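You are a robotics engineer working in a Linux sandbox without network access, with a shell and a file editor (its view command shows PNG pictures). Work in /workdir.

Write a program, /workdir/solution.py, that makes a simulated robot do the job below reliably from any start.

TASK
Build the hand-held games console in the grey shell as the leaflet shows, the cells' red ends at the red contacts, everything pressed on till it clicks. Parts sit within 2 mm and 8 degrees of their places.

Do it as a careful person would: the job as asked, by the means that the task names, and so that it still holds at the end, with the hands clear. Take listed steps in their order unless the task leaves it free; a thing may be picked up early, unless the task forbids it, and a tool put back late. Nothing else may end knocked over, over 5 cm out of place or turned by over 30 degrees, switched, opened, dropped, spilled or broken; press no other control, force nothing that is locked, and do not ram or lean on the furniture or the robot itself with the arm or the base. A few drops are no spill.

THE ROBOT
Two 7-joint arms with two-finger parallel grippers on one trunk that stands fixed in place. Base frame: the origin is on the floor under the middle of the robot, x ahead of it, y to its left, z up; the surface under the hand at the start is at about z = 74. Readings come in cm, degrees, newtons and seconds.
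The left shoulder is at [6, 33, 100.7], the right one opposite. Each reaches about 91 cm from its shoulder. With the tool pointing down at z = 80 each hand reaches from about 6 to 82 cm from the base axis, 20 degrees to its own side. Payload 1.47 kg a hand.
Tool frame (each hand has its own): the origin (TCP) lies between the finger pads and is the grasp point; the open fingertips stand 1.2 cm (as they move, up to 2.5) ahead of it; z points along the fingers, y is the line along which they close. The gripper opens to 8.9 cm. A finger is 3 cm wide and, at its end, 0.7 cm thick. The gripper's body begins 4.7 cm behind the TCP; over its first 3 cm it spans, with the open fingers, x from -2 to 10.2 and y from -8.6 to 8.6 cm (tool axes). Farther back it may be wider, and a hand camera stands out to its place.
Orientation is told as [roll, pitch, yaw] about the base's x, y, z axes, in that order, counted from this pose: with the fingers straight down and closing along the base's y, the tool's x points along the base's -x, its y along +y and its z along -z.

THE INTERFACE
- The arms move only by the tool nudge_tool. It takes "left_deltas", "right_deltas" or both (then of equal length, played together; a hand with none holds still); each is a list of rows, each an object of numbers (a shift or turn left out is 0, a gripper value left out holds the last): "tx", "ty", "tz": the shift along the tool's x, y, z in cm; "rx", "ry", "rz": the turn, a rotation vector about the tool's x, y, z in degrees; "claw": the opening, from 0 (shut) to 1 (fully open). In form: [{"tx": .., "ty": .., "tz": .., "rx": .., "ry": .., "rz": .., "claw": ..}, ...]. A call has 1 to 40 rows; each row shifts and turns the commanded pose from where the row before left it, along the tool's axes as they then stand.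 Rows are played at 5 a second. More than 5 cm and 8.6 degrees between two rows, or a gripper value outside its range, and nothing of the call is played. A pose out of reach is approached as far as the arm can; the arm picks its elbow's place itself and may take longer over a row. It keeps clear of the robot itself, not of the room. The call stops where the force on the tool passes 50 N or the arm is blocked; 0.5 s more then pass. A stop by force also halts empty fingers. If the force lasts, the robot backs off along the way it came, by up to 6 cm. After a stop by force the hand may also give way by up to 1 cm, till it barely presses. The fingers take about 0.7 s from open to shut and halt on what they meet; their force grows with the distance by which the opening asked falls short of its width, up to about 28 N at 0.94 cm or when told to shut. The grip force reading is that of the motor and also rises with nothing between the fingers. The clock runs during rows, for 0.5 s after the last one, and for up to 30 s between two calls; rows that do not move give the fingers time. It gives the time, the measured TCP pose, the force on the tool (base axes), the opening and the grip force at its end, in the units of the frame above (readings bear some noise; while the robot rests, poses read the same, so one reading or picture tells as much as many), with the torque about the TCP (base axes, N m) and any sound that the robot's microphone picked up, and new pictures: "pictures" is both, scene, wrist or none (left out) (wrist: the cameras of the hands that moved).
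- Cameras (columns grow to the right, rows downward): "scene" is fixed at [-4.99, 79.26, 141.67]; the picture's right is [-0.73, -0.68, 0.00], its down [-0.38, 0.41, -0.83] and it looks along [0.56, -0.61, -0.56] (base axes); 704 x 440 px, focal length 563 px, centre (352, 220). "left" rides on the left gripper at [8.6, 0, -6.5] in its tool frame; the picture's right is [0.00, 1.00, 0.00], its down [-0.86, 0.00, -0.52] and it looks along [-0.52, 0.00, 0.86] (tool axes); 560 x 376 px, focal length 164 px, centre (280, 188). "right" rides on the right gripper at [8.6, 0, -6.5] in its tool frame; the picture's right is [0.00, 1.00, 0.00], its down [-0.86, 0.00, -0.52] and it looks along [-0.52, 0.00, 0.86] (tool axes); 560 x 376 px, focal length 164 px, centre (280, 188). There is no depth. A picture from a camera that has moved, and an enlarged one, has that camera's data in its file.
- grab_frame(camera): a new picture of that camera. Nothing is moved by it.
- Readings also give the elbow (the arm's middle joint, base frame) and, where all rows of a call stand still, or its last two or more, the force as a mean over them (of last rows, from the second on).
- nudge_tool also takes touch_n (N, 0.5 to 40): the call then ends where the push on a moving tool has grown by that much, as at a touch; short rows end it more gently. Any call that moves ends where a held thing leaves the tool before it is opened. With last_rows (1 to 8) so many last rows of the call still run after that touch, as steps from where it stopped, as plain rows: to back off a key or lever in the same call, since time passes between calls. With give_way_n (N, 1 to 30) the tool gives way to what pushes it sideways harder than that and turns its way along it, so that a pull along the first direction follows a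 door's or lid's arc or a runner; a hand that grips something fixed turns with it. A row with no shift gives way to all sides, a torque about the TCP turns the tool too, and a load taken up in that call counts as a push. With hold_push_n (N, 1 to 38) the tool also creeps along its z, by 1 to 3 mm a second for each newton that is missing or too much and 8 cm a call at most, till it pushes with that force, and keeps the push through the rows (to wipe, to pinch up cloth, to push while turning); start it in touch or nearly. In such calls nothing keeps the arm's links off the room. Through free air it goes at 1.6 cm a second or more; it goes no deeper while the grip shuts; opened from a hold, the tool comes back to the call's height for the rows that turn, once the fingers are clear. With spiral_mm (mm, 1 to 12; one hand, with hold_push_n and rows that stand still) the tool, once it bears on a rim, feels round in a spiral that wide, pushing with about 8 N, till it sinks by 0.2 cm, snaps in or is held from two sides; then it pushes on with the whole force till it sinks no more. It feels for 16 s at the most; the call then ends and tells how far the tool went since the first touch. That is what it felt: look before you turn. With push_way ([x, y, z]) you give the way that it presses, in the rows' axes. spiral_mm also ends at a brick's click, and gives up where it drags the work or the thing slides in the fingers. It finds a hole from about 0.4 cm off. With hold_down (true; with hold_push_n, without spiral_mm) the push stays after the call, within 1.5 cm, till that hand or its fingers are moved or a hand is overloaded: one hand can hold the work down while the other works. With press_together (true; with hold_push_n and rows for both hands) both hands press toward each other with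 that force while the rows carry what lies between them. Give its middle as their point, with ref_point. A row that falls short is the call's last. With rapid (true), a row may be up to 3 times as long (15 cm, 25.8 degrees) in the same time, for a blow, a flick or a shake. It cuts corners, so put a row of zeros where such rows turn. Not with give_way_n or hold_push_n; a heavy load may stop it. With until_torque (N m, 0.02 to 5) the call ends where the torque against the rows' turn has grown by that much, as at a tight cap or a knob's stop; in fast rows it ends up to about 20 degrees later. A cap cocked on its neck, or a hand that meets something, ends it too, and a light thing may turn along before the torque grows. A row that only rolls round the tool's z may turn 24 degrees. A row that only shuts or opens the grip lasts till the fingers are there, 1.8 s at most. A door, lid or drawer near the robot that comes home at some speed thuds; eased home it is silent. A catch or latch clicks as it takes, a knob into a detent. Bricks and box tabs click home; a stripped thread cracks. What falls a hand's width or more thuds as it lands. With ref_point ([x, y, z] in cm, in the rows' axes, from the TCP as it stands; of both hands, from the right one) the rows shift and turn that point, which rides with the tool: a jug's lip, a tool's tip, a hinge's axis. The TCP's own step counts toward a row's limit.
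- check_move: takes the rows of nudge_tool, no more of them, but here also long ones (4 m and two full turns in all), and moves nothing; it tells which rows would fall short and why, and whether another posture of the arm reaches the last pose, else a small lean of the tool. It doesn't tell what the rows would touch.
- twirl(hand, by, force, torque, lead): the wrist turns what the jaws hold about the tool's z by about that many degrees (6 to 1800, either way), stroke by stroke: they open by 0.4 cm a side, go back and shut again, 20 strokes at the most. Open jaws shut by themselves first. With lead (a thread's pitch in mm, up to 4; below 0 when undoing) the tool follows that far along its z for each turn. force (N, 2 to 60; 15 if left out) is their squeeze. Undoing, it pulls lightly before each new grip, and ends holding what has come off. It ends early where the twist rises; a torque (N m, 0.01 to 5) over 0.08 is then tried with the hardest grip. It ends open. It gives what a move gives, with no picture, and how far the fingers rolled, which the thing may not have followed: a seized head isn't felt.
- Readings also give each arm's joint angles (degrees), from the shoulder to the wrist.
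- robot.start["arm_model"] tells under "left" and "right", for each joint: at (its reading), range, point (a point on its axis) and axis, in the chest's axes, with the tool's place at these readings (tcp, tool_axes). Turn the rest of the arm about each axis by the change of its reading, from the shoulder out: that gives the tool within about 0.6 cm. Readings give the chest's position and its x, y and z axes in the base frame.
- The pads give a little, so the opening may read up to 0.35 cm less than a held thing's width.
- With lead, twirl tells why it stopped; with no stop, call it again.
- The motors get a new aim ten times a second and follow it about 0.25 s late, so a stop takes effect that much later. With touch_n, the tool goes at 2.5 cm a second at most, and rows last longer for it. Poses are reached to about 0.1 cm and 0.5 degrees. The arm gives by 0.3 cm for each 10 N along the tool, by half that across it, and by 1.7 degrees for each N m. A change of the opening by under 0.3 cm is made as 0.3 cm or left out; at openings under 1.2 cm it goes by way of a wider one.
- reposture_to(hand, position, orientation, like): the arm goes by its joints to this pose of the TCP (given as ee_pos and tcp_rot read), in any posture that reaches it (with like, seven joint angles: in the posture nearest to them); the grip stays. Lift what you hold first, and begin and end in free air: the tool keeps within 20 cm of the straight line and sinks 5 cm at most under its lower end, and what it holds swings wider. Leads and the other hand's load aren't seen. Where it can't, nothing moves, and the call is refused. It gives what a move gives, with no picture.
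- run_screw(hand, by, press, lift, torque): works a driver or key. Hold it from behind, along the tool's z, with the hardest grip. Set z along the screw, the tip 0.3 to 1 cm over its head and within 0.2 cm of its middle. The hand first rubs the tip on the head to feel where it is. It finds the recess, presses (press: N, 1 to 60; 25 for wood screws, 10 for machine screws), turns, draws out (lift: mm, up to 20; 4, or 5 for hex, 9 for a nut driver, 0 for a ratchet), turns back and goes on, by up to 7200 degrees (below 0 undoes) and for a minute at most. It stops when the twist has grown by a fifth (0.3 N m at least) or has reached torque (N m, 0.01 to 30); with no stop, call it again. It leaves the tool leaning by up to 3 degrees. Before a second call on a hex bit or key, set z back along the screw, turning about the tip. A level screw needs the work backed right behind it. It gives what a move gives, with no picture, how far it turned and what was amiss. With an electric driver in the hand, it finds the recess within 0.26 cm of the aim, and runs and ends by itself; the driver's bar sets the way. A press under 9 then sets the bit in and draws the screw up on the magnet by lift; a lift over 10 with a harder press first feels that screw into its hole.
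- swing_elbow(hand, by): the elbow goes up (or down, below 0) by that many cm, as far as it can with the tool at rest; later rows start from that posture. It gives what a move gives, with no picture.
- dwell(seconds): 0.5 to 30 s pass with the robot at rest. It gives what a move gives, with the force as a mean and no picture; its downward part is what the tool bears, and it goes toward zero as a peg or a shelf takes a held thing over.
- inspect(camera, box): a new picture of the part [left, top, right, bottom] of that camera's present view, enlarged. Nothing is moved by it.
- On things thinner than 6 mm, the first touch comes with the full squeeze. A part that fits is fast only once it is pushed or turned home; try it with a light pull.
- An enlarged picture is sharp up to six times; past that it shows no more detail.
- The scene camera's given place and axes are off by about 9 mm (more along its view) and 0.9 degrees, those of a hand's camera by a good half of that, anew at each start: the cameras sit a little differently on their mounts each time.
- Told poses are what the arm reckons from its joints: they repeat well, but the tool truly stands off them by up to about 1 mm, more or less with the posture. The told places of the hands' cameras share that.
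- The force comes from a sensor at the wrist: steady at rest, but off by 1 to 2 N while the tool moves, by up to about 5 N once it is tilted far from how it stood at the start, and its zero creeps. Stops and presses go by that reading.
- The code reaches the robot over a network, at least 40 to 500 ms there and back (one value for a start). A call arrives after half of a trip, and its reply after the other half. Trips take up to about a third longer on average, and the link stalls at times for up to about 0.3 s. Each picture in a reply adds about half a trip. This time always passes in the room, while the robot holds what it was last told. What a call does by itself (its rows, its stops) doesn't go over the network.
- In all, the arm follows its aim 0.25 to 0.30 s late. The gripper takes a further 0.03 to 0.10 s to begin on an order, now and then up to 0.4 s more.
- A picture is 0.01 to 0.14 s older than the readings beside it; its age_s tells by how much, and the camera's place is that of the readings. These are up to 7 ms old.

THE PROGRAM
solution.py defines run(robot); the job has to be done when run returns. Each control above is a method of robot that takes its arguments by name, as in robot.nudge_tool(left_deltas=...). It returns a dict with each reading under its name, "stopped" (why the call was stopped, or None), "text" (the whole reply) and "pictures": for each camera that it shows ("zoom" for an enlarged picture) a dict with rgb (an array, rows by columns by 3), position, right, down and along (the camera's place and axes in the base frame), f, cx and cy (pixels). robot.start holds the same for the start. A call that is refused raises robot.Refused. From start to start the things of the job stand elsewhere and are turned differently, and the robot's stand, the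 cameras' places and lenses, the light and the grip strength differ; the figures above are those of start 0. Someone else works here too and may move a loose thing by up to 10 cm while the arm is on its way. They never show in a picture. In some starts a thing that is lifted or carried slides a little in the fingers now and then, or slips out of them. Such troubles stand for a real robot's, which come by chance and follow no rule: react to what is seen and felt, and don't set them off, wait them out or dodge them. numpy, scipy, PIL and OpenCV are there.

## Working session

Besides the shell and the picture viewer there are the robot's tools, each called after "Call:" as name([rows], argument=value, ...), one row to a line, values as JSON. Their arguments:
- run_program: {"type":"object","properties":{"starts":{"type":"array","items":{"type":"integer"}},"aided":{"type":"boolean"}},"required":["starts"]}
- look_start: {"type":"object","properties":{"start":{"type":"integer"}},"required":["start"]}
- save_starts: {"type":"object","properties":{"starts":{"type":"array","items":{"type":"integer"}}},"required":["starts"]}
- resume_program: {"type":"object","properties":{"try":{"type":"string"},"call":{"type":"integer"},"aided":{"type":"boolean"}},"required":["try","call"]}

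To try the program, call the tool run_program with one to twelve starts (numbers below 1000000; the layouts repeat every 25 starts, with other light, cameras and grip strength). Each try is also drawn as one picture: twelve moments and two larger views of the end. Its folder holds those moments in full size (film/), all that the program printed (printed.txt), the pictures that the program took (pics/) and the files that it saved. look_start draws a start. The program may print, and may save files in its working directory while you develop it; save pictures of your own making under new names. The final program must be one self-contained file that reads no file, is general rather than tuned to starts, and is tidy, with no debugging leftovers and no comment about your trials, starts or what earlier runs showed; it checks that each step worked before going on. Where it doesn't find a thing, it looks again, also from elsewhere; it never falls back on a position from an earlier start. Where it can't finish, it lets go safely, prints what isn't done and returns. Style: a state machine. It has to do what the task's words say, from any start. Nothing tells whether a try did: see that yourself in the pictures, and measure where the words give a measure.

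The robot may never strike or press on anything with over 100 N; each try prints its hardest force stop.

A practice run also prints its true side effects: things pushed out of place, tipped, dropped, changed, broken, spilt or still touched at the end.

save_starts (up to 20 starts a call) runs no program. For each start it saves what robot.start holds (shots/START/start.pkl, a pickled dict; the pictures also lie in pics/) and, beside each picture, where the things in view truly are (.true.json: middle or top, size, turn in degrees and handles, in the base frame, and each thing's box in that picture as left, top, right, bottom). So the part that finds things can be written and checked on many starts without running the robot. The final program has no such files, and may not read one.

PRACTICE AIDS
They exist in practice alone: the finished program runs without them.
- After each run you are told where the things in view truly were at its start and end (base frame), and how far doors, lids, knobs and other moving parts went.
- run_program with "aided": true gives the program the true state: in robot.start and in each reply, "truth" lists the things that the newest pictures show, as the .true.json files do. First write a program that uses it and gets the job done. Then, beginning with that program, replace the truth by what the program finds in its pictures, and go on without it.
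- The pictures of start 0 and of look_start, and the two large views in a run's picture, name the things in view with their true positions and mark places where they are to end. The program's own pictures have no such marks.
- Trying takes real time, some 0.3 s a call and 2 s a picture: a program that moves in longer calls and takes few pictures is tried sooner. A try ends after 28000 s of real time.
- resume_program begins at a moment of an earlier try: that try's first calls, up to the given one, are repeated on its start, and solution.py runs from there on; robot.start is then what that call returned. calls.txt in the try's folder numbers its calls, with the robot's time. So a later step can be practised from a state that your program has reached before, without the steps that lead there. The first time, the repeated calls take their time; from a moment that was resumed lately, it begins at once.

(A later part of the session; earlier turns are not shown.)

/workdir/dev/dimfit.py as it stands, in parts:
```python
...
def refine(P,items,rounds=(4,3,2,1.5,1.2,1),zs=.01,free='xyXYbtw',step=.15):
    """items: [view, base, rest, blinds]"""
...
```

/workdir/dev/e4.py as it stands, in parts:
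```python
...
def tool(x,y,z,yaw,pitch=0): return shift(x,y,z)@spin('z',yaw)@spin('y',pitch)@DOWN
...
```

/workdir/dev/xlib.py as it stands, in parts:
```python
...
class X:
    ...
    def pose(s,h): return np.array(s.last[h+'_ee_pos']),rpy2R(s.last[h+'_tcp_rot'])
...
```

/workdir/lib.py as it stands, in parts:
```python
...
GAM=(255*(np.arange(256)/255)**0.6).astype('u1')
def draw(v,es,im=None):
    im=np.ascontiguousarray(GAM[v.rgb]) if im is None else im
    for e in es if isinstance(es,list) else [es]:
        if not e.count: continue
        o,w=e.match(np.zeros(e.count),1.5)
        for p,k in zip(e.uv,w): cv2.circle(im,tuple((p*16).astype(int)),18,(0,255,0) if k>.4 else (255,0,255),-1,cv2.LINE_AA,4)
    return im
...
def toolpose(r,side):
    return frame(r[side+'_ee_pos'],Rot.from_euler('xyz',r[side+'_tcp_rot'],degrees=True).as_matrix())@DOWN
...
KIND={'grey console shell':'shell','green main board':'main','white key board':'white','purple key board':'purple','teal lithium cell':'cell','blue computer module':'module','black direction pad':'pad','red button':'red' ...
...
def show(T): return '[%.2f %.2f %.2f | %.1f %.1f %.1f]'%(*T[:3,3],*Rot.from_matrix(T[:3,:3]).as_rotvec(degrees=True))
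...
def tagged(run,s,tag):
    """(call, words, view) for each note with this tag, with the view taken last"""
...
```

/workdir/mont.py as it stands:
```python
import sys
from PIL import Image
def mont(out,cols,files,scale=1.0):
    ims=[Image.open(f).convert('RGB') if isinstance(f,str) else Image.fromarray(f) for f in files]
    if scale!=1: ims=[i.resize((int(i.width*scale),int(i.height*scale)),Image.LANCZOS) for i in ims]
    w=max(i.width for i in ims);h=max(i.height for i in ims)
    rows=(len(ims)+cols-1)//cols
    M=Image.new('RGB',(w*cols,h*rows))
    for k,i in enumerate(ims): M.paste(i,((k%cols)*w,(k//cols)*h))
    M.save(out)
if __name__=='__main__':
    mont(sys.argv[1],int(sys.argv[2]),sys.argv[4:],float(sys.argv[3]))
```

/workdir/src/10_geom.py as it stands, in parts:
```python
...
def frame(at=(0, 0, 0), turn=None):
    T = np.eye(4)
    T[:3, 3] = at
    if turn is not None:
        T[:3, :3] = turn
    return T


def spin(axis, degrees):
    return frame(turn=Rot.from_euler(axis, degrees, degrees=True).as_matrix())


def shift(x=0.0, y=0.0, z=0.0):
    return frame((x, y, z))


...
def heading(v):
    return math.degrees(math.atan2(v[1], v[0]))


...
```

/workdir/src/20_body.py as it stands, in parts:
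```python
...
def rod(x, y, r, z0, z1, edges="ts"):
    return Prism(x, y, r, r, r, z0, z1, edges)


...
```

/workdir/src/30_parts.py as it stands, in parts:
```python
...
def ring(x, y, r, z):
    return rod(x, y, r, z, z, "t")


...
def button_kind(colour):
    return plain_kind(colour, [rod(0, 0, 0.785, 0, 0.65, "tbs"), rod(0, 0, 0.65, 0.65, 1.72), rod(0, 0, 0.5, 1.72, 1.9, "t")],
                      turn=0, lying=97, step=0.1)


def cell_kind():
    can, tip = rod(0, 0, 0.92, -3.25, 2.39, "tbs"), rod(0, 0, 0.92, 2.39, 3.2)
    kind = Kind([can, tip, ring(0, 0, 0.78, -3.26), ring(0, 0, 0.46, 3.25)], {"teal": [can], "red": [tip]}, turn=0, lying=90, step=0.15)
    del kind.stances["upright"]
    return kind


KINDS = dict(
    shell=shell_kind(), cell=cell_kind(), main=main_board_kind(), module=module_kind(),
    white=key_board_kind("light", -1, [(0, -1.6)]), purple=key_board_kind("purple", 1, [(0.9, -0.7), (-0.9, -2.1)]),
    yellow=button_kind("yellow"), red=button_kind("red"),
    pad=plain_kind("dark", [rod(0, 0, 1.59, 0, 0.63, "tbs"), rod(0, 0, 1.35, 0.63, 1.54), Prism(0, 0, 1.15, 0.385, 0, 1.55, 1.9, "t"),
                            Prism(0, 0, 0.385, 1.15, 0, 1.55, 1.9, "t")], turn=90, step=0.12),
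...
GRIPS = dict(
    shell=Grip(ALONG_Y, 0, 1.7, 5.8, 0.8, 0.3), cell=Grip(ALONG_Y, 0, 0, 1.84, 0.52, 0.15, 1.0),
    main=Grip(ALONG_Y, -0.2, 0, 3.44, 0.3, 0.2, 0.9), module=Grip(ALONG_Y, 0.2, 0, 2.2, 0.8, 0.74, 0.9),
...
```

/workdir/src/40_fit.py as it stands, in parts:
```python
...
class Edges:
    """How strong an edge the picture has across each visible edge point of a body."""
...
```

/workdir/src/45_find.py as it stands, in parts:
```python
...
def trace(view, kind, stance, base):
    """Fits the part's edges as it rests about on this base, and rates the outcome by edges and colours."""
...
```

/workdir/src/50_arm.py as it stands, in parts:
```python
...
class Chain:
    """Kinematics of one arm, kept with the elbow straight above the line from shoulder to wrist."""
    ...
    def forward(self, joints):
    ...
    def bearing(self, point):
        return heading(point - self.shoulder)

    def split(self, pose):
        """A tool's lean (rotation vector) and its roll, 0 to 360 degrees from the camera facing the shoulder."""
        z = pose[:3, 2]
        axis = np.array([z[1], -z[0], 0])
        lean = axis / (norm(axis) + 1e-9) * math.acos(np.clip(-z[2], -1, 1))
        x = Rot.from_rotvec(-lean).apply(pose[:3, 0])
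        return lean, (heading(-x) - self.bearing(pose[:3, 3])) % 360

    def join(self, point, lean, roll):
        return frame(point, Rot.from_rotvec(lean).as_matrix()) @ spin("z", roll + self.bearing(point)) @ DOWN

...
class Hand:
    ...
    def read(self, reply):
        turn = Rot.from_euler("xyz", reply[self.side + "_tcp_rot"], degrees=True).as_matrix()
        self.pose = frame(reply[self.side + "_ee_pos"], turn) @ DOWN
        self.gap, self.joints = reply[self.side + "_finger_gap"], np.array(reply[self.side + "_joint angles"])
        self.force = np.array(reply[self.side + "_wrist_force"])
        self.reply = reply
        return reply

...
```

```bash
cd /workdir; cat > t2.py <<'E'
from lib import *
from dev.dimfit import refine
ims=[]
def items_for(name,want_lying=False):
    out=[]
    for s in (1,4,6,7):
        for n,w,v in tagged(11,s,'relocate'):
            if w[0] not in name: continue
            k=KINDS[w[0]]; ts=[t for t in v.truth if KIND.get(t['name'])==w[0]]
            if not ts: continue
            t=min(ts,key=lambda t:norm(np.array(t['centre'])-v.tool[:3,3]))
            lying=t['tilt']>50 or w[0]=='cell'
            if lying!=want_lying or (w[0]=='cell' and t['foot_top_z'][0]>74.05) or t['foot_top_z'][0]>74.05: continue
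            rest=k.stances['lying' if lying else 'upright']
            best=None
            for add in ((90,270) if w[0]=='cell' else (0,180) if lying else (0,)):
                B=shift(*t['centre'][:2],74)@spin('z',t['yaw']+add)
                r=trace(v,k,'lying' if lying else 'upright',B)
                if best is None or r.score>best.score: best=r
            out.append([v,best.base,rest,[]])
    return out
if __name__=='__main__':
    for name,ly in ((['cell'],True),(['red','yellow'],False),(['red','yellow'],True)):
        its=items_for(name,ly); print(name,len(its))
        k=KINDS[name[0]]
        for v,b,rest,_ in its[:4]:
            e=Edges(v,k.body,b@rest,.3); im=draw(v,e); lo=e.uv.min(0)-25; hi=e.uv.max(0)+25; c=((lo+hi)/2).astype(int); h=int(max(hi-lo)/2)
            raw=GAM[v.rgb]
            for I in (raw,im): ims.append(cv2.resize(cv2.getRectSubPix(I,(2*h,2*h),tuple(map(float,c))),(200,200),interpolation=cv2.INTER_CUBIC))
    rows=[np.hstack(ims[i:i+8]+[np.zeros((200,200,3),'u1')]*(8-len(ims[i:i+8]))) for i in range(0,len(ims),8)]
    cv2.imwrite('v/a.png',np.vstack(rows)[...,::-1])
E
python t2.py
```

```text
['cell'] 7
['red', 'yellow'] 10
['red', 'yellow'] 11
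```

View /workdir/v/a.png

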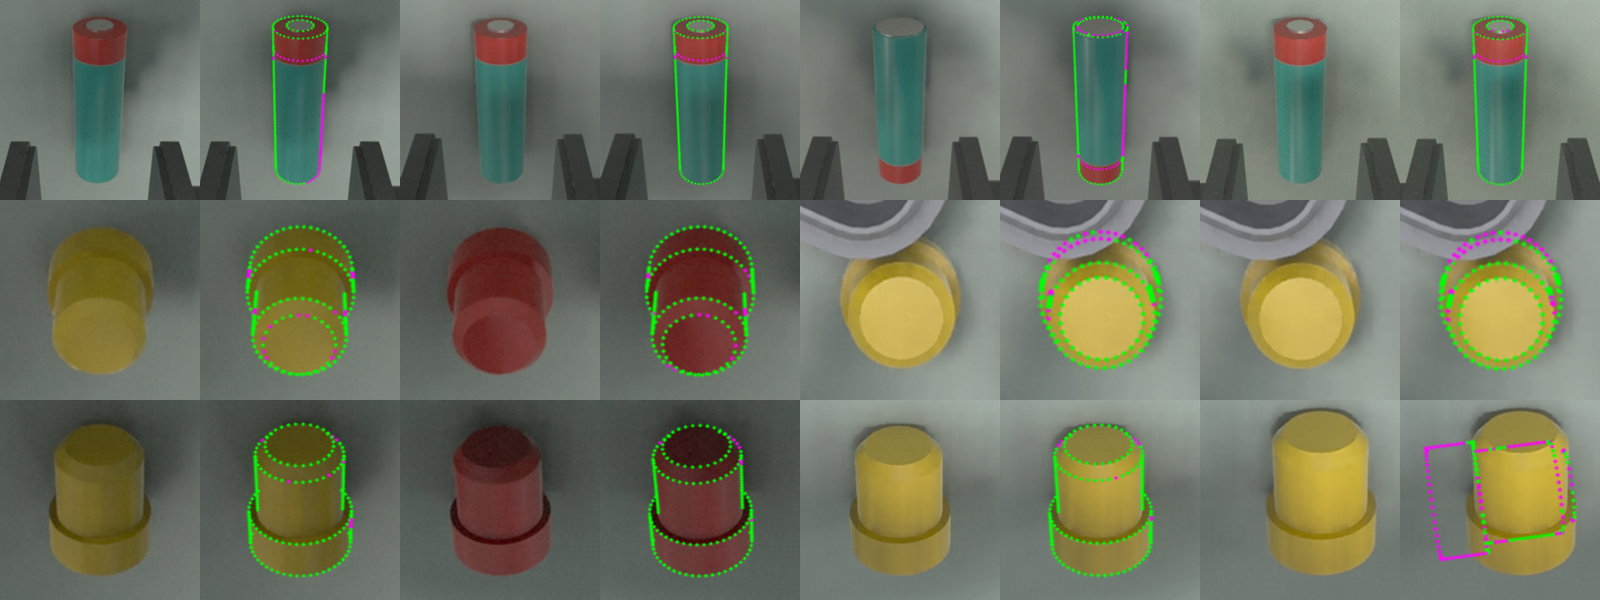

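```bash
cd /workdir; cat > t3.py <<'E'
from t2 import *
its=items_for(['cell'],True)
P=[rod(0,0,.9,-3.2,2.2,'tbs'),rod(0,0,.9,2.2,3.2,'ts'),ring(0,0,.85,-3.25),ring(0,0,.47,3.25)]
refine(P,its,rounds=(4,3,2,1.5,1.2,1),free='Xbt',zs=.005)
its=[i for i in items_for(['red','yellow'],False)]
refine(KINDS['red'].body.prisms,its,free='Xt',zs=.005,step=.1)
its=[i for i in items_for(['red','yellow'],True)]
its=[i for i in its if trace(i[0],KINDS['red'],'lying',i[1]).edge>.6]
refine(KINDS['red'].body.prisms,its,free='Xt',zs=.005,step=.1)
its=items_for(['white'],False)
refine(KINDS['white'].body.prisms,its,free='xyXYbt',zs=.005)
its=items_for(['purple'],False)
refine(KINDS['purple'].body.prisms,its,free='xyXYbt',zs=.005)
E
python t3.py
```

```text
[0.92 0.92 0.86 0.94 0.89 0.88 0.88] z [74. 74. 74. 74. 74. 74. 74.]
    -0.00 0.00 0.88 0.88 0.88 -3.23 2.20 tbs 
    0.00 -0.00 0.90 0.90 0.90 2.20 3.18 ts 
    -0.00 -0.00 0.88 0.88 0.88 -3.23 -3.23 t 
    -0.00 -0.00 0.46 0.46 0.46 3.27 3.27 t 
[0.7  0.73 0.77 0.76 0.77 0.78 0.77 0.76 0.7  0.75] z [74. 74. 74. 74. 74. 74. 74. 74. 74. 74.]
    -0.00 -0.00 0.78 0.78 0.78 0.00 0.62 tbs 
    -0.00 0.00 0.63 0.63 0.63 0.65 1.67 ts 
    0.00 -0.00 0.50 0.50 0.50 1.72 1.86 t 
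[0.84 0.86 0.81 0.89 0.78 0.81] z [74. 74. 74. 74. 74. 74.]
    -0.00 0.00 0.77 0.77 0.77 0.00 0.64 tbs 
    0.00 -0.00 0.65 0.65 0.65 0.65 1.70 ts 
    -0.00 0.00 0.49 0.49 0.49 1.72 1.89 t 
[0.91 0.91 0.9  0.92] z [74.   74.01 74.01 73.99]
    0.00 -0.04 2.24 3.98 0.40 0.00 0.00 tb 
    -0.00 2.33 0.81 0.80 0.00 0.21 1.18 tbs 
    -0.00 2.21 0.58 0.58 0.58 1.15 1.15 t 
    0.00 2.12 0.23 0.23 0.23 1.50 2.55 s 
    -2.05 1.40 0.13 1.12 0.00 0.15 0.84 ts 
    2.04 1.42 0.13 1.11 0.00 0.15 0.89 ts 
    -0.00 -1.60 0.56 0.57 0.00 0.14 0.36 tb 
    0.00 -1.60 0.24 0.24 0.24 0.50 1.00 s 
    -1.61 3.36 0.18 0.18 0.18 0.05 0.05 t 
    1.32 -3.40 0.15 0.15 0.15 -0.03 -0.03 t 
[0.93 0.94 0.89 0.87] z [74.   73.99 74.   74.  ]
    -0.00 0.03 2.20 3.91 0.40 0.10 0.10 tb 
    -0.00 2.24 0.82 0.82 0.00 0.14 1.11 tbs 
    0.00 2.25 0.58 0.58 0.58 1.16 1.16 t 
    -0.00 1.92 0.24 0.24 0.24 1.50 2.55 s 
    -2.03 1.42 0.13 1.11 0.00 0.15 0.93 ts 
    2.03 1.42 0.13 1.09 0.00 0.15 0.93 ts 
    0.91 -0.68 0.59 0.59 0.00 0.25 0.41 tb 
    -0.91 -2.09 0.59 0.59 0.00 0.22 0.40 tb 
    0.90 -0.69 0.22 0.22 0.22 0.50 1.00 s 
    -0.91 -2.10 0.23 0.23 0.23 0.50 1.00 s 
    1.61 3.35 0.18 0.18 0.18 0.12 0.12 t 
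    -1.30 -3.30 0.18 0.18 0.18 0.09 0.09 t 
```

```bash
cd /workdir; python - <<'E'
import re
s=open('src/30_parts.py').read()
s=s.replace('''[rod(0, 0, 0.785, 0, 0.65, "tbs"), rod(0, 0, 0.65, 0.65, 1.72), rod(0, 0, 0.5, 1.72, 1.9, "t")]''','''[rod(0, 0, 0.775, 0, 0.635, "tbs"), rod(0, 0, 0.64, 0.635, 1.69), rod(0, 0, 0.5, 1.69, 1.88, "t")]''')
s=s.replace('''can, tip = rod(0, 0, 0.92, -3.25, 2.39, "tbs"), rod(0, 0, 0.92, 2.39, 3.2)''','''can, tip = rod(0, 0, 0.885, -3.23, 2.2, "tbs"), rod(0, 0, 0.9, 2.2, 3.18)''')
s=s.replace('''[can, tip, ring(0, 0, 0.78, -3.26), ring(0, 0, 0.46, 3.25)]''','''[can, tip, ring(0, 0, 0.46, 3.26)]''')
s=s.replace("0, 0, 1.84, 0.52","0, 0, 1.8, 0.52")
open('src/30_parts.py','w').write(s)
E
python t.py; for r in runs/010_* runs/011_*; do echo $r; grep -n -B3 -A1 "left the tool" $r/calls.log | cut -c1-170; done
```

```text
  shell z [ 0.02  0.02  0.02 -0.04] x [-0.02  0.03 -0.03 -0.  ] score 0.65
   cell z [ 0.02  0.07  0.01  0.03 -0.02  0.03] x [ 0.01 -0.05 -0.01  0.    0.02  0.05] score 0.90
   main z [-0.02 -0.03 -0.03  0.    0.01] x [-0.01  0.04 -0.03 -0.03 -0.06] score 0.81
 module z [0.04 0.06 0.05] x [-0.02  0.11  0.01] score 0.78
  white z [0.09 0.14 0.14 0.06] x [-0.05 -0.05 -0.09 -0.02] score 0.73
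 purple z [ 0.02 -0.02  0.  ] x [-0.    0.06  0.01] score 0.82
 yellow z [-0.04 -0.05 -0.11] x [-0.09  0.04  0.01] score 0.73
    red z [ 0.01 -0.03] x [-0.03 -0.01] score 0.76
    pad z [0.01 0.01 0.02] x [-0.04  0.03 -0.1 ] score 0.73
 orange z [-0.05 -0.02 -0.08] x [-0.04 -0.05 -0.01] score 0.73
  cream z [ 0.01 -0.01  0.08] x [-0.04  0.04 -0.05] score 0.83
 screen z [-0.05  0.01 -0.    0.03] x [-0.02 -0.1  -0.03 -0.06] score 0.83
    cap z [ 0.02  0.02  0.06 -0.03  0.01  0.02] x [ 0.04 -0.02  0.03  0.02  0.02  0.1 ] score 0.74
1 cell 0.55/0.69 (-0.01,0.01); cell 0.55/0.68 (-0.01,0.04); main 0.62/0.64 (-0.03,0.00); module 0.69/0.56 (-0.04,-0.03); white 0.50/0.50 (0.05,0.02); purple 0.55/0.62 (-0.02,-0.03); yellow 0.54/0.66 (0.05,-0.02); red 0.45/0.67 (-0.03,-0.01); pad 0.57/0.64 (-0.02,-0.04); orange 0.48/0.70 (-0.00,-0.03); cream 0.61/0.78 (0.01,0.00); screen 0.74/0.74 (-0.03,-0.03); cap 0.47/0.41 (0.09,0.02); cap 0.60/0.70 (0.05,-0.03)
7 cell 0.59/0.74 (-0.04,0.05); cell 0.59/0.79 (-0.03,0.04); main 0.66/0.68 (-0.06,-0.03); module 0.52/0.49 (0.04,-0.06); white 0.58/0.63 (-0.01,0.02); purple 0.48/0.57 (0.00,0.01); yellow 0.37/0.59 (0.06,0.02); red 0.45/0.61 (0.03,0.01); pad 0.58/0.71 (0.05,-0.03); orange 0.53/0.78 (-0.00,0.00); cream 0.57/0.66 (0.03,-0.04); screen 0.66/0.70 (-0.05,-0.00); cap 0.57/0.58 (0.06,0.11); cap 0.65/0.80 (0.04,0.01)
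runs/010_start0
147-   > grasp off [0.00 -0.01 -0.04 | 0.0 0.2 -0.4]
148-#80 t166.5 nudge  l n2 [67.09, 35.61, 78.19] [0.0, 0.2, 126.2] F[0.1, 0.4, -0.6] g3.41/28 J3 15 J7 -48  rt1.4
149-   > -- insert
150:#81 t169.6 nudge {'rapid': True} l n14 [36.55, 14.65, 82.69] [-0.1, 0.2, -168.3] F[-0.1, 0.4, -0.6] g0.00/22 J3 26 J7 39 stopped in row 13 (left hand): the held thing
runs/010_start1
runs/010_start3
50-   > grasp off [0.01 -0.00 0.01 | -0.1 -0.1 -0.0]
51-#29 t60.1 nudge  l n2 [65.26, 13.93, 78.32] [0.1, -0.2, 179.2] F[0.0, 0.1, -1.4] g5.80/28 J3 -6 J7 14  rt2.2
52-   > -- set_down
53:#30 t61.9 nudge {'rapid': True} l n14 [55.28, 10.69, 83.98] [-0.1, 0.1, 152.6] F[-0.3, 0.7, -0.3] g0.00/23 J3 -1 J7 -3 stopped in row 6 (left hand): the held thing lef
runs/010_start4
runs/011_start1
runs/011_start4
runs/011_start6
runs/011_start7
501-#277 t509.8 nudge  r n1 [46.6, -15.47, 76.82] [0.2, -14.2, -34.0] F[-1.2, -0.7, 1.0] g1.53/28 J3 124 J7 -133 hardest press of base, trunk or arm so far: 170 N rt1.5
502-   > grasp off [-0.01 -0.07 -0.03 | -0.2 -0.2 0.1]
503-#278 t511.1 nudge  r n2 [46.59, -15.42, 78.27] [0.2, -14.2, -34.1] F[-0.7, -0.1, -0.1] g1.53/0 J3 120 J7 -131 hardest press of base, trunk or arm so far: 170 N rt2.2
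504:#279 t512.1 nudge {'rapid': True} r n18 [46.5, -15.45, 79.02] [0.3, -14.2, -34.0] F[-0.7, -0.3, 0.1] g0.00/23 J3 117 J7 -131 hardest press of base, trunk or arm so fa
505:   > MISHAP stopped in row 1 (right hand): the held thing left the tool; the commanded pose is now the measured one
506-#280 t514.9 nudge {'rapid': True} r n7 [46.56, -15.49, 92.01] [0.1, 0.0, -33.9] F[-0.2, -0.4, 0.1] g8.87/0 J3 77 J7 -132 hardest press of base, trunk or arm so far: 1
```

```bash
cd /workdir; cat > t3.py <<'E'
from lib import *
L=pickle.load(open('runs/011_start1/log.pkl','rb'))
cmd={h:toolpose(L[0][2],h) for h in ('left','right')}; n=0; meas=dict(cmd)
for name,k,r in L[1:]:
    if name=='view': continue
    n+=1
    if name!='nudge_tool': continue
    h='left' if 'left_deltas' in k else 'right'
    D=np.eye(4)
    for row in k[h+'_deltas']:
        D=D@frame([row.get(a,0) for a in ('tx','ty','tz')],Rot.from_rotvec([row.get(a,0) for a in ('rx','ry','rz')],degrees=True).as_matrix())
    cmd[h]=cmd[h]@D; T=toolpose(r,h); want=meas[h]@D
    if 49<n<125 and (np.abs(D-np.eye(4)).max()>0 or r['stopped']): print(n,len(k[h+'_deltas']),[a[:5] for a in k if 'delt' not in a],'e_cmd',show(inv(cmd[h])@T),'e_want',show(inv(want)@T),(r['stopped'] or '')[-75:])
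    if r['stopped'] or 'hold_push_n' in k: cmd[h]=T
    meas[h]=T
E
python t3.py
```

```text
50 12 ['rapid'] e_cmd [-0.00 0.11 -0.01 | -0.1 0.1 -0.0] e_want [-0.12 -0.09 0.08 | -0.1 -0.2 -0.4] 
52 3 [] e_cmd [0.03 0.15 -0.00 | -0.1 0.3 0.1] e_want [0.02 0.04 0.00 | 0.0 0.3 0.1] 
53 6 ['touch'] e_cmd [0.05 0.06 -0.01 | -0.2 0.1 0.1] e_want [0.01 -0.10 -0.01 | -0.1 -0.2 0.0] 
55 2 [] e_cmd [0.06 0.06 -0.01 | -0.2 0.1 0.1] e_want [0.02 0.00 -0.00 | -0.0 -0.0 0.0] 
56 16 ['rapid'] e_cmd [-0.04 0.06 0.03 | -0.2 0.2 0.2] e_want [-0.06 0.05 0.07 | 0.0 -0.0 0.1] 
58 4 [] e_cmd [0.04 0.02 0.03 | -0.1 0.1 0.1] e_want [0.08 -0.05 -0.00 | 0.0 -0.1 -0.1] 
60 3 [] e_cmd [0.04 0.03 0.03 | 0.2 0.2 -0.1] e_want [-0.00 0.00 0.00 | 0.3 0.1 -0.2] 
61 6 ['touch'] e_cmd [0.04 -0.02 -0.01 | -0.2 0.1 0.2] e_want [-0.00 -0.04 -0.04 | -0.4 -0.1 0.3] 
63 4 [] e_cmd [0.03 0.02 0.03 | -0.2 0.2 0.2] e_want [0.00 0.05 0.04 | -0.0 0.1 0.0] 
66 12 ['touch'] e_cmd [0.04 0.08 -0.99 | -0.3 0.1 0.3] e_want [0.01 0.06 -1.01 | -0.1 -0.0 0.1] the commanded pose now lies on the row's line, as far along as the tool got
69 5 [] e_cmd [-0.11 -0.06 0.35 | -0.0 0.0 -0.0] e_want [-0.11 -0.06 0.35 | -0.0 0.0 -0.0] 
71 10 ['rapid'] e_cmd [-0.08 -0.02 0.36 | -0.0 -0.1 0.0] e_want [0.04 0.00 0.01 | -0.0 -0.1 0.0] 
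73 3 [] e_cmd [-0.04 -0.06 0.35 | 0.1 -0.1 -0.2] e_want [0.04 -0.04 -0.02 | 0.1 -0.0 -0.2] 
74 6 ['touch'] e_cmd [-0.11 -0.13 0.37 | 0.1 -0.2 0.2] e_want [-0.07 -0.07 0.02 | 0.0 -0.1 0.3] 
76 2 [] e_cmd [-0.10 -0.09 0.31 | 0.1 -0.1 0.1] e_want [0.01 0.04 -0.05 | -0.0 0.0 -0.0] 
77 19 ['rapid'] e_cmd [-0.10 -0.15 0.42 | -0.1 -0.1 -0.1] e_want [0.00 -0.01 0.08 | -0.2 0.0 -0.1] 
79 4 [] e_cmd [-0.00 -0.07 0.36 | -0.1 0.2 -0.2] e_want [0.09 0.07 -0.06 | -0.0 0.3 -0.2] 
81 4 [] e_cmd [-0.13 -0.16 0.40 | 0.3 0.2 -0.3] e_want [-0.14 -0.09 0.04 | 0.5 -0.1 -0.1] 
82 6 ['touch'] e_cmd [-0.12 -0.12 0.37 | 0.0 0.1 0.1] e_want [0.01 0.05 -0.03 | -0.3 -0.1 0.4] 
84 4 [] e_cmd [-0.05 -0.18 0.35 | -0.1 0.1 0.1] e_want [0.07 -0.06 -0.02 | -0.1 -0.0 -0.0] 
87 12 ['touch'] e_cmd [-0.09 -0.14 -0.63 | 0.0 -0.7 -0.1] e_want [-0.04 0.04 -1.02 | -0.0 -0.8 -0.3] the commanded pose now lies on the row's line, as far along as the tool got
90 5 [] e_cmd [-0.01 -0.16 0.52 | -0.1 0.1 -0.1] e_want [-0.01 -0.16 0.52 | -0.1 0.1 -0.1] 
92 20 ['rapid'] e_cmd [-0.25 -0.14 0.23 | -0.1 -0.2 0.1] e_want [0.24 -0.03 -0.06 | -0.2 -0.4 0.2] 
94 4 [] e_cmd [-0.19 -0.12 0.29 | 0.1 -0.1 0.1] e_want [0.06 0.02 0.06 | 0.2 0.2 0.0] 
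95 6 ['touch'] e_cmd [-0.29 -0.12 0.21 | 0.0 0.1 -0.0] e_want [-0.09 0.01 -0.08 | -0.1 0.2 -0.2] 
97 2 [] e_cmd [-0.35 -0.06 0.26 | 0.0 0.1 -0.0] e_want [-0.14 0.06 0.16 | -0.0 0.0 -0.1] 
98 19 ['rapid'] e_cmd [-0.35 0.03 0.25 | 0.0 -0.0 0.0] e_want [0.02 -0.03 -0.08 | -0.1 -0.1 -0.0] 
99 4 [] e_cmd [-0.36 0.00 0.25 | -0.0 -0.0 -0.0] e_want [-0.01 -0.03 0.00 | -0.0 0.0 -0.1] 
100 4 ['touch'] e_cmd [-0.18 -0.00 0.03 | -0.1 -0.0 -0.1] e_want [0.18 -0.01 -0.22 | -0.0 0.0 -0.1] the commanded pose now lies on the row's line, as far along as the tool got
102 4 [] e_cmd [-0.00 0.06 -0.03 | -0.1 -0.1 0.1] e_want [-0.00 0.05 -0.03 | -0.1 -0.1 0.1] 
103 14 ['rapid'] e_cmd [-0.06 -0.05 0.05 | -0.2 0.1 0.3] e_want [-0.08 0.02 0.07 | -0.2 -0.0 0.2] 
105 3 [] e_cmd [0.02 -0.03 -0.01 | -0.3 0.0 0.1] e_want [0.07 0.01 -0.06 | -0.1 -0.1 -0.2] 
106 6 ['touch'] e_cmd [0.03 -0.07 0.02 | 0.0 0.3 0.0] e_want [0.01 -0.05 0.03 | 0.3 0.3 -0.1] 
108 2 [] e_cmd [-0.05 -0.02 -0.00 | -0.1 0.4 0.0] e_want [-0.07 0.03 -0.00 | 0.0 0.1 -0.0] 
109 18 ['rapid'] e_cmd [0.03 0.15 0.12 | 0.1 -0.0 0.0] e_want [-0.04 0.11 -0.13 | -0.0 0.4 0.0] 
111 5 [] e_cmd [-0.00 0.16 0.09 | 0.3 -0.3 0.1] e_want [-0.04 0.02 -0.02 | 0.2 -0.3 0.1] 
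113 3 [] e_cmd [-0.08 0.11 0.09 | 0.2 -0.0 0.3] e_want [-0.07 -0.05 -0.00 | -0.1 0.3 0.2] 
114 4 ['touch'] e_cmd [-0.14 0.11 -0.77 | 0.1 0.2 0.4] e_want [-0.06 0.01 -0.85 | -0.1 0.3 0.2] the commanded pose now lies on the row's line, as far along as the tool got
121 5 [] e_cmd [-0.24 -0.03 0.28 | 0.1 0.0 0.8] e_want [-0.22 -0.04 0.35 | 0.0 -0.1 0.8] 
123 13 ['rapid'] e_cmd [0.43 -0.35 0.11 | 0.1 -0.1 0.8] e_want [-0.04 0.09 -0.16 | 0.1 -0.2 -0.0] 
124 11 ['rapid'] e_cmd [0.03 -0.04 0.08 | 0.0 -0.1 0.1] e_want [0.02 -0.03 0.08 | 0.1 -0.2 0.1] 
```

```bash
cd /workdir; cat dev/t_plan.py; cat > t3.py <<'E'
from lib import *
S=pickle.load(open('runs/011_start1/log.pkl','rb'))[0][2]
for side in ('right','left'):
    c=Chain(S['arm_model'][side],np.array(S['chest position'])); print(side,c.shoulder,c.sense,S['arm_model'][side]['range'])
import itertools
c=Chain(S['arm_model']['right'],np.array(S['chest position']))
def solve(self,pose,j3):
        roll = self.split(pose)[1]
        joints = np.array([self.sense * self.bearing(pose[:3, 3]), 25, j3, 100, 0, 55, self.sense * (180 - roll)])
        free = [0, 1, 3, 4, 5, 6]
        for _ in range(20):
            T, points, axes = self.forward(joints)
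            error = np.r_[pose[:3, 3] - T[:3, 3], 20 * Rot.from_matrix(pose[:3, :3] @ T[:3, :3].T).as_rotvec()]
            if np.abs(error).max() < 0.05: return joints
            J = np.c_[np.cross(axes, T[:3, 3] - points), 20 * axes].T[:, free]
            step = np.degrees(np.linalg.solve(J.T @ J + 0.5 * np.eye(6), J.T @ error))
            joints[free] += step * min(1, 25 / np.abs(step).max())
for x,y in ((36,-30),(44,-32),(55,-35),(70,-36),(76,-36),(38,-4),(38,12),(50,0)):
    for j3 in (0,-12,12):
        T=c.join(np.array([x,y,78.]),np.zeros(3),180); j=solve(c,T,j3); print(x,y,j3,None if j is None else (j.round(0),c.forward(j)[1][[3,4,5]].round(1).tolist()))
E
python t3.py
```

```text
from lib import *
import os
class R: pass
def bench_of(s):
    f='/tmp/bench%d.pkl'%s; b=Bench(74); V,T=survey_views(s)
    for i,v in enumerate(V): v.table=table_hue(V[2 if i<3 else 3])
    if not os.path.exists(f):
        seen=sorted([x for v in V for x in sightings(v,KINDS.values(),74)],key=lambda x:-x.score); b.assign(seen,b.things)
        pickle.dump([(t.stance,t.base) for t in b.things],open(f,'wb'))
    for t,(a,c) in zip(b.things,pickle.load(open(f,'rb'))): t.stance,t.base=a,c
    b.chart(V); r=R(); r.start=pickle.load(open(f'shots/{s}/start.pkl','rb'))
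    return b,[Hand(r,'left'),Hand(r,'right')]
def pic(b):
    im=np.dstack([np.clip(b.relief*8+40*(b.relief>0),0,255),np.clip(b.inland*30,0,120),0*b.relief]).astype('u1')
    for t in b.things:
        if t.base is not None: im[b.grid.draw(t.kind,t.base@t.rest,t.base[:3,3]+(0,0,99))>0]=(200,200,255)
    return im
def desc(p,t): 
    T=t.base@p.hold; return '%s c%.1f lean%.0f'%(p.hand.side[0],p.cost,math.degrees(math.acos(min(1,-T[2,2]))))
if __name__=='__main__':
  for s in map(int,sys.argv[1:]):
    b,H=bench_of(s); P=Planner(b,H); im=pic(b); t0=time.time(); out=[]
    p=P.shell_plan(); out.append('shell '+desc(p,b.shell)+' ->%.0f,%.0f y%.0f'%(*p.goal[:2,3],heading(p.goal[:3,0]))); b.place_shell(p.goal); im[(pic(b)[...,2]>0)&(im[...,2]==0)]=(255,255,0)
    cv2.imwrite('/tmp/map%d.png'%s,im.transpose(1,0,2)[::-1,::-1,::-1])
    for st in STEPS:
        t=[t for t in b.loose() if t.name==st.kind][0]; seat=b.named(st.parent).base@st.seat; S=P.seatings(t,seat); o=st.kind+':'
        for k in range(4):
            if t.stance==t.mounting and (p:=P.direct(t,t.base,S)): o+=' '+p.hand.side[0]+'%.1f'%p.cost; break
            if t.stance!=t.mounting and (p:=P.righting(t,t.base)): o+=' right(%s)'%desc(p,t); t.stance='upright'; t.base=shift(*p.goal[:2,3],74); continue
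            if (p:=P.staging(t,S)): o+=' stage(%s)'%desc(p,t); t.base=p.goal; continue
            o+=' FAIL seatings%d'%len(S); break
        out.append(o); t.fixed=inv(b.shell.base)@seat; t.base=seat; t.stance=t.mounting
    print(s,'%.0fs'%(time.time()-t0),'; '.join(out))
right [  6.01 -33.   100.7 ] 1.0 [[-175.0, 175.0], [-116.0, 118.0], [-175.0, 175.0], [-3.0, 181.0], [-175.0, 175.0], [-95.0, 178.0], [-175.0, 175.0]]
left [  6.01  33.   100.7 ] -1.0 [[-175.0, 175.0], [-116.0, 118.0], [-175.0, 175.0], [-3.0, 181.0], [-175.0, 175.0], [-95.0, 178.0], [-175.0, 175.0]]
36 -30 0 (array([  6.,  -8.,   0., 163.,   0.,  25.,   0.]), [[7.1, -32.9, 130.4], [28.4, -30.8, 102.7], [28.4, -30.8, 102.7]])
36 -30 -12 (array([ 17.,  -8., -12., 163.,  -4.,  25.,   3.]), [[7.1, -33.8, 130.4], [28.5, -31.1, 102.7], [28.5, -31.1, 102.7]])
36 -30 12 (array([ -5.,  -8.,  12., 163.,   4.,  25.,  -3.]), [[7.0, -32.0, 130.4], [28.4, -30.4, 102.7], [28.4, -30.4, 102.7]])
44 -32 0 (array([  2.,   5.,   0., 148.,   0.,  28.,   0.]), [[13.7, -32.8, 129.5], [36.4, -32.2, 102.7], [36.4, -32.2, 102.7]])
44 -32 -12 (array([ 14.,   5., -12., 148.,   2.,  28.,  -2.]), [[13.7, -32.2, 129.4], [36.4, -32.0, 102.6], [36.4, -32.0, 102.6]])
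44 -32 12 (array([-11.,   5.,  12., 148.,  -2.,  28.,   2.]), [[13.7, -33.4, 129.4], [36.4, -32.4, 102.6], [36.4, -32.4, 102.6]])
55 -35 0 (array([ -2.,  21.,   0., 124.,   0.,  35.,   0.]), [[21.3, -33.6, 126.2], [47.4, -34.7, 102.7], [47.4, -34.7, 102.7]])
55 -35 -12 (array([ 10.,  21., -12., 124.,   8.,  35.,  -5.]), [[21.4, -31.5, 126.1], [47.5, -34.0, 102.7], [47.5, -34.0, 102.7]])
55 -35 12 (array([-14.,  21.,  12., 124.,  -7.,  35.,   5.]), [[21.3, -35.8, 126.1], [47.4, -35.4, 102.7], [47.4, -35.4, 102.7]])
70 -36 0 (array([-3., 46.,  0., 82.,  0., 52.,  0.]), [[30.6, -34.2, 117.4], [62.4, -35.6, 102.7], [62.4, -35.6, 102.7]])
70 -36 -12 (array([  6.,  46., -12.,  82.,  11.,  53.,  -6.]), [[30.7, -31.4, 117.2], [62.5, -34.8, 102.7], [62.5, -34.8, 102.7]])
70 -36 12 (array([-12.,  46.,  12.,  82., -11.,  53.,   6.]), [[30.5, -36.9, 117.2], [62.4, -36.4, 102.7], [62.4, -36.4, 102.7]])
76 -36 0 (array([-2., 61.,  0., 55.,  0., 65.,  0.]), [[34.1, -34.2, 110.4], [68.4, -35.7, 102.7], [68.4, -35.7, 102.7]])
76 -36 -12 (array([  4.,  62., -12.,  54.,  12.,  65.,  -5.]), [[34.2, -32.3, 110.1], [68.5, -35.0, 102.7], [68.5, -35.0, 102.7]])
76 -36 12 (array([ -8.,  62.,  12.,  54., -12.,  65.,   5.]), [[34.1, -36.1, 110.1], [68.4, -36.3, 102.7], [68.4, -36.3, 102.7]])
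38 -4 0 (array([ 42.,  12.,   0., 137.,   0.,  31.,   0.]), [[14.5, -25.3, 128.2], [32.4, -9.1, 102.7], [32.4, -9.1, 102.7]])
38 -4 -12 (array([ 55.,  13., -12., 137.,   5.,  31.,  -4.]), [[13.5, -24.3, 128.1], [32.0, -8.7, 102.7], [32.0, -8.7, 102.7]])
38 -4 12 (array([ 30.,  13.,  12., 137.,  -5.,  31.,   4.]), [[15.4, -26.4, 128.1], [32.7, -9.5, 102.7], [32.7, -9.5, 102.7]])
38 12 0 (array([ 55.,  30.,   0., 109.,   0.,  41.,   0.]), [[17.2, -17.3, 123.4], [33.6, 5.8, 102.7], [33.6, 5.8, 102.7]])
38 12 -12 (array([ 66.,  31., -12., 109.,   9.,  42.,  -6.]), [[15.0, -15.8, 123.2], [33.0, 6.3, 102.7], [33.0, 6.3, 102.7]])
38 12 12 (array([ 44.,  31.,  12., 109.,  -9.,  42.,   6.]), [[19.3, -18.8, 123.2], [34.3, 5.4, 102.7], [34.3, 5.4, 102.7]])
50 0 0 (array([ 37.,  30.,   0., 109.,   0.,  41.,   0.]), [[21.3, -21.5, 123.5], [43.9, -4.6, 102.7], [43.9, -4.6, 102.7]])
50 0 -12 (array([ 48.,  30., -12., 109.,   9.,  41.,  -6.]), [[19.7, -19.4, 123.4], [43.5, -3.9, 102.7], [43.5, -3.9, 102.7]])
50 0 12 (array([ 26.,  30.,  12., 109.,  -9.,  41.,   6.]), [[22.9, -23.6, 123.4], [44.4, -5.2, 102.7], [44.4, -5.2, 102.7]])
```

```bash
cd /workdir; ls shots; cat > t3.py <<'E'
from lib import *
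L=pickle.load(open('runs/011_start1/log.pkl','rb'))
for name,k,r in L[1:]:
    if name!='view' and 'heard' in r['text']: print({a:b for a,b in r.items() if a not in('truth','text','pictures')}); break
for name,k,r in L[1:]:
    if name=='inspect': print({a:b for a,b in r.items() if a not in('truth','pictures')}); break
for s in range(12):
    T={}
    for f in glob.glob('shots/%d/pics/*.true.json'%s)+glob.glob('shots/%d/*.true.json'%s):
        d=json.load(open(f)); d=d if isinstance(d,list) else d.get('things',d)
        for t in d:
            if t['name'] in KIND: T[(t['name'],round(t['centre'][0]),round(t['centre'][1]))]=t
    far=[]
    for t in T.values():
        p=np.array(t['centre'][:2]); dl,dr=norm(p-(6,33)),norm(p-(6,-33)); d=min(dl,dr); sh=(6,33) if dl<dr else (6,-33)
        if d>69: far.append('%s %.0f(%.0f,%.0f) a%.0f'%(KIND[t['name']],d,*p,(t['yaw']-heading(p-sh))%180))
    P=np.array([t['centre'][:2] for t in T.values()])
    print(s,len(T),P.min(0),P.max(0),far)
E
python t3.py
```

```text
0
1
10
11
2
3
4
5
6
7
8
9
{'stopped': None, 'time': 114.9, 'left_ee_pos': [36.01, 12.36, 78.53], 'left_tcp_rot': [0.1, 0.1, -179.9], 'left_wrist_force': [-2.9, 0.4, 9.8], 'left_mean force': [-2.25, 0.16, 7.54], 'left_torque': [0.08, 0.1, 0.01], 'left_finger_gap': 0.0, 'left_grasp_force': 22.6, 'left_joint angles': [10.0, 1.5, 24.3, 150.8, -1.1, 27.7, 35.4], 'left_elbow': [11.1, 29.89, 129.89], 'right_ee_pos': [43.93, -31.93, 96.87], 'right_tcp_rot': [0.1, 0.2, 169.4], 'right_wrist_force': [-0.2, -0.5, 0.0], 'right_mean force': [-0.17, -0.41, 0.06], 'right_torque': [0.07, -0.01, 0.0], 'right_finger_gap': 8.88, 'right_grasp_force': 0.0, 'right_joint angles': [15.9, -17.8, -13.0, 134.4, -4.6, 62.9, 16.2], 'right_elbow': [2.38, -35.3, 130.18], "left joints allow a turn about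 the tool's z of": [210.0, -140.0], 'chest position': [-0.01, 0.0, 100.7], 'chest axes': [[1.0, 0.0, 0.0002], [0.0, 1.0, 0.0], [-0.0002, 0.0, 1.0]], 'heard': 'snap'}
{'stopped': None, 'text': '1.81 times; it has an f, cx and cy of its own', '1.81 times; it has an f, cx and cy of its own': ''}
0 16 [ 36.  -33.7] [71.8 52.1] ['screen 69(72,-12) a37']
1 16 [ 43.  -32.3] [84.1 53.2] ['main 79(84,43) a130']
2 16 [ 44.6 -25.2] [82.8 40.9] ['module 75(81,-25) a142', 'orange 77(83,34) a178']
3 16 [ 41.6 -26.8] [84.6 56.6] ['white 70(75,26) a26', 'pad 70(75,44) a122', 'yellow 81(80,-1) a10', 'cap 79(85,42) a26', 'cap 74(78,-16) a127']
4 15 [ 47.3 -26.3] [81.4 47.5] ['white 72(78,24) a9', 'orange 76(81,46) a128', 'cream 69(72,-12) a103', 'screen 79(78,2) a112']
5 16 [ 37.4 -34. ] [70.2 50.4] ['screen 72(70,0) a129']
6 16 [ 41.7 -31.7] [82.8 47.5] ['main 73(77,18) a114', 'module 78(78,4) a50', 'orange 77(82,44) a119', 'cream 79(83,-14) a91', 'cap 72(78,34) a121']
7 16 [ 34.1 -21.8] [84.  46.7] ['purple 79(84,-19) a133', 'pad 71(76,47) a3', 'screen 73(73,-4) a61']
8 16 [ 39.6 -27.8] [84.1 42.3] ['white 72(74,7) a6', 'orange 78(84,40) a127', 'cap 73(73,-5) a151', 'cap 76(81,-17) a100']
9 16 [ 45.4 -13.1] [90.  51.5] ['pad 69(73,52) a77', 'orange 85(90,42) a106', 'cream 75(78,11) a28', 'screen 72(73,-7) a98', 'cap 73(78,21) a52']
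10 16 [ 38.9 -23.7] [80.6 56.6] ['main 72(78,32) a106', 'orange 77(79,56) a70', 'cream 75(81,-24) a12', 'screen 72(76,19) a93', 'cap 73(76,10) a64']
11 15 [ 39.9 -24.2] [85.8 56.8] ['pad 71(73,57) a175', 'yellow 70(71,8) a8', 'orange 81(86,46) a52']
```

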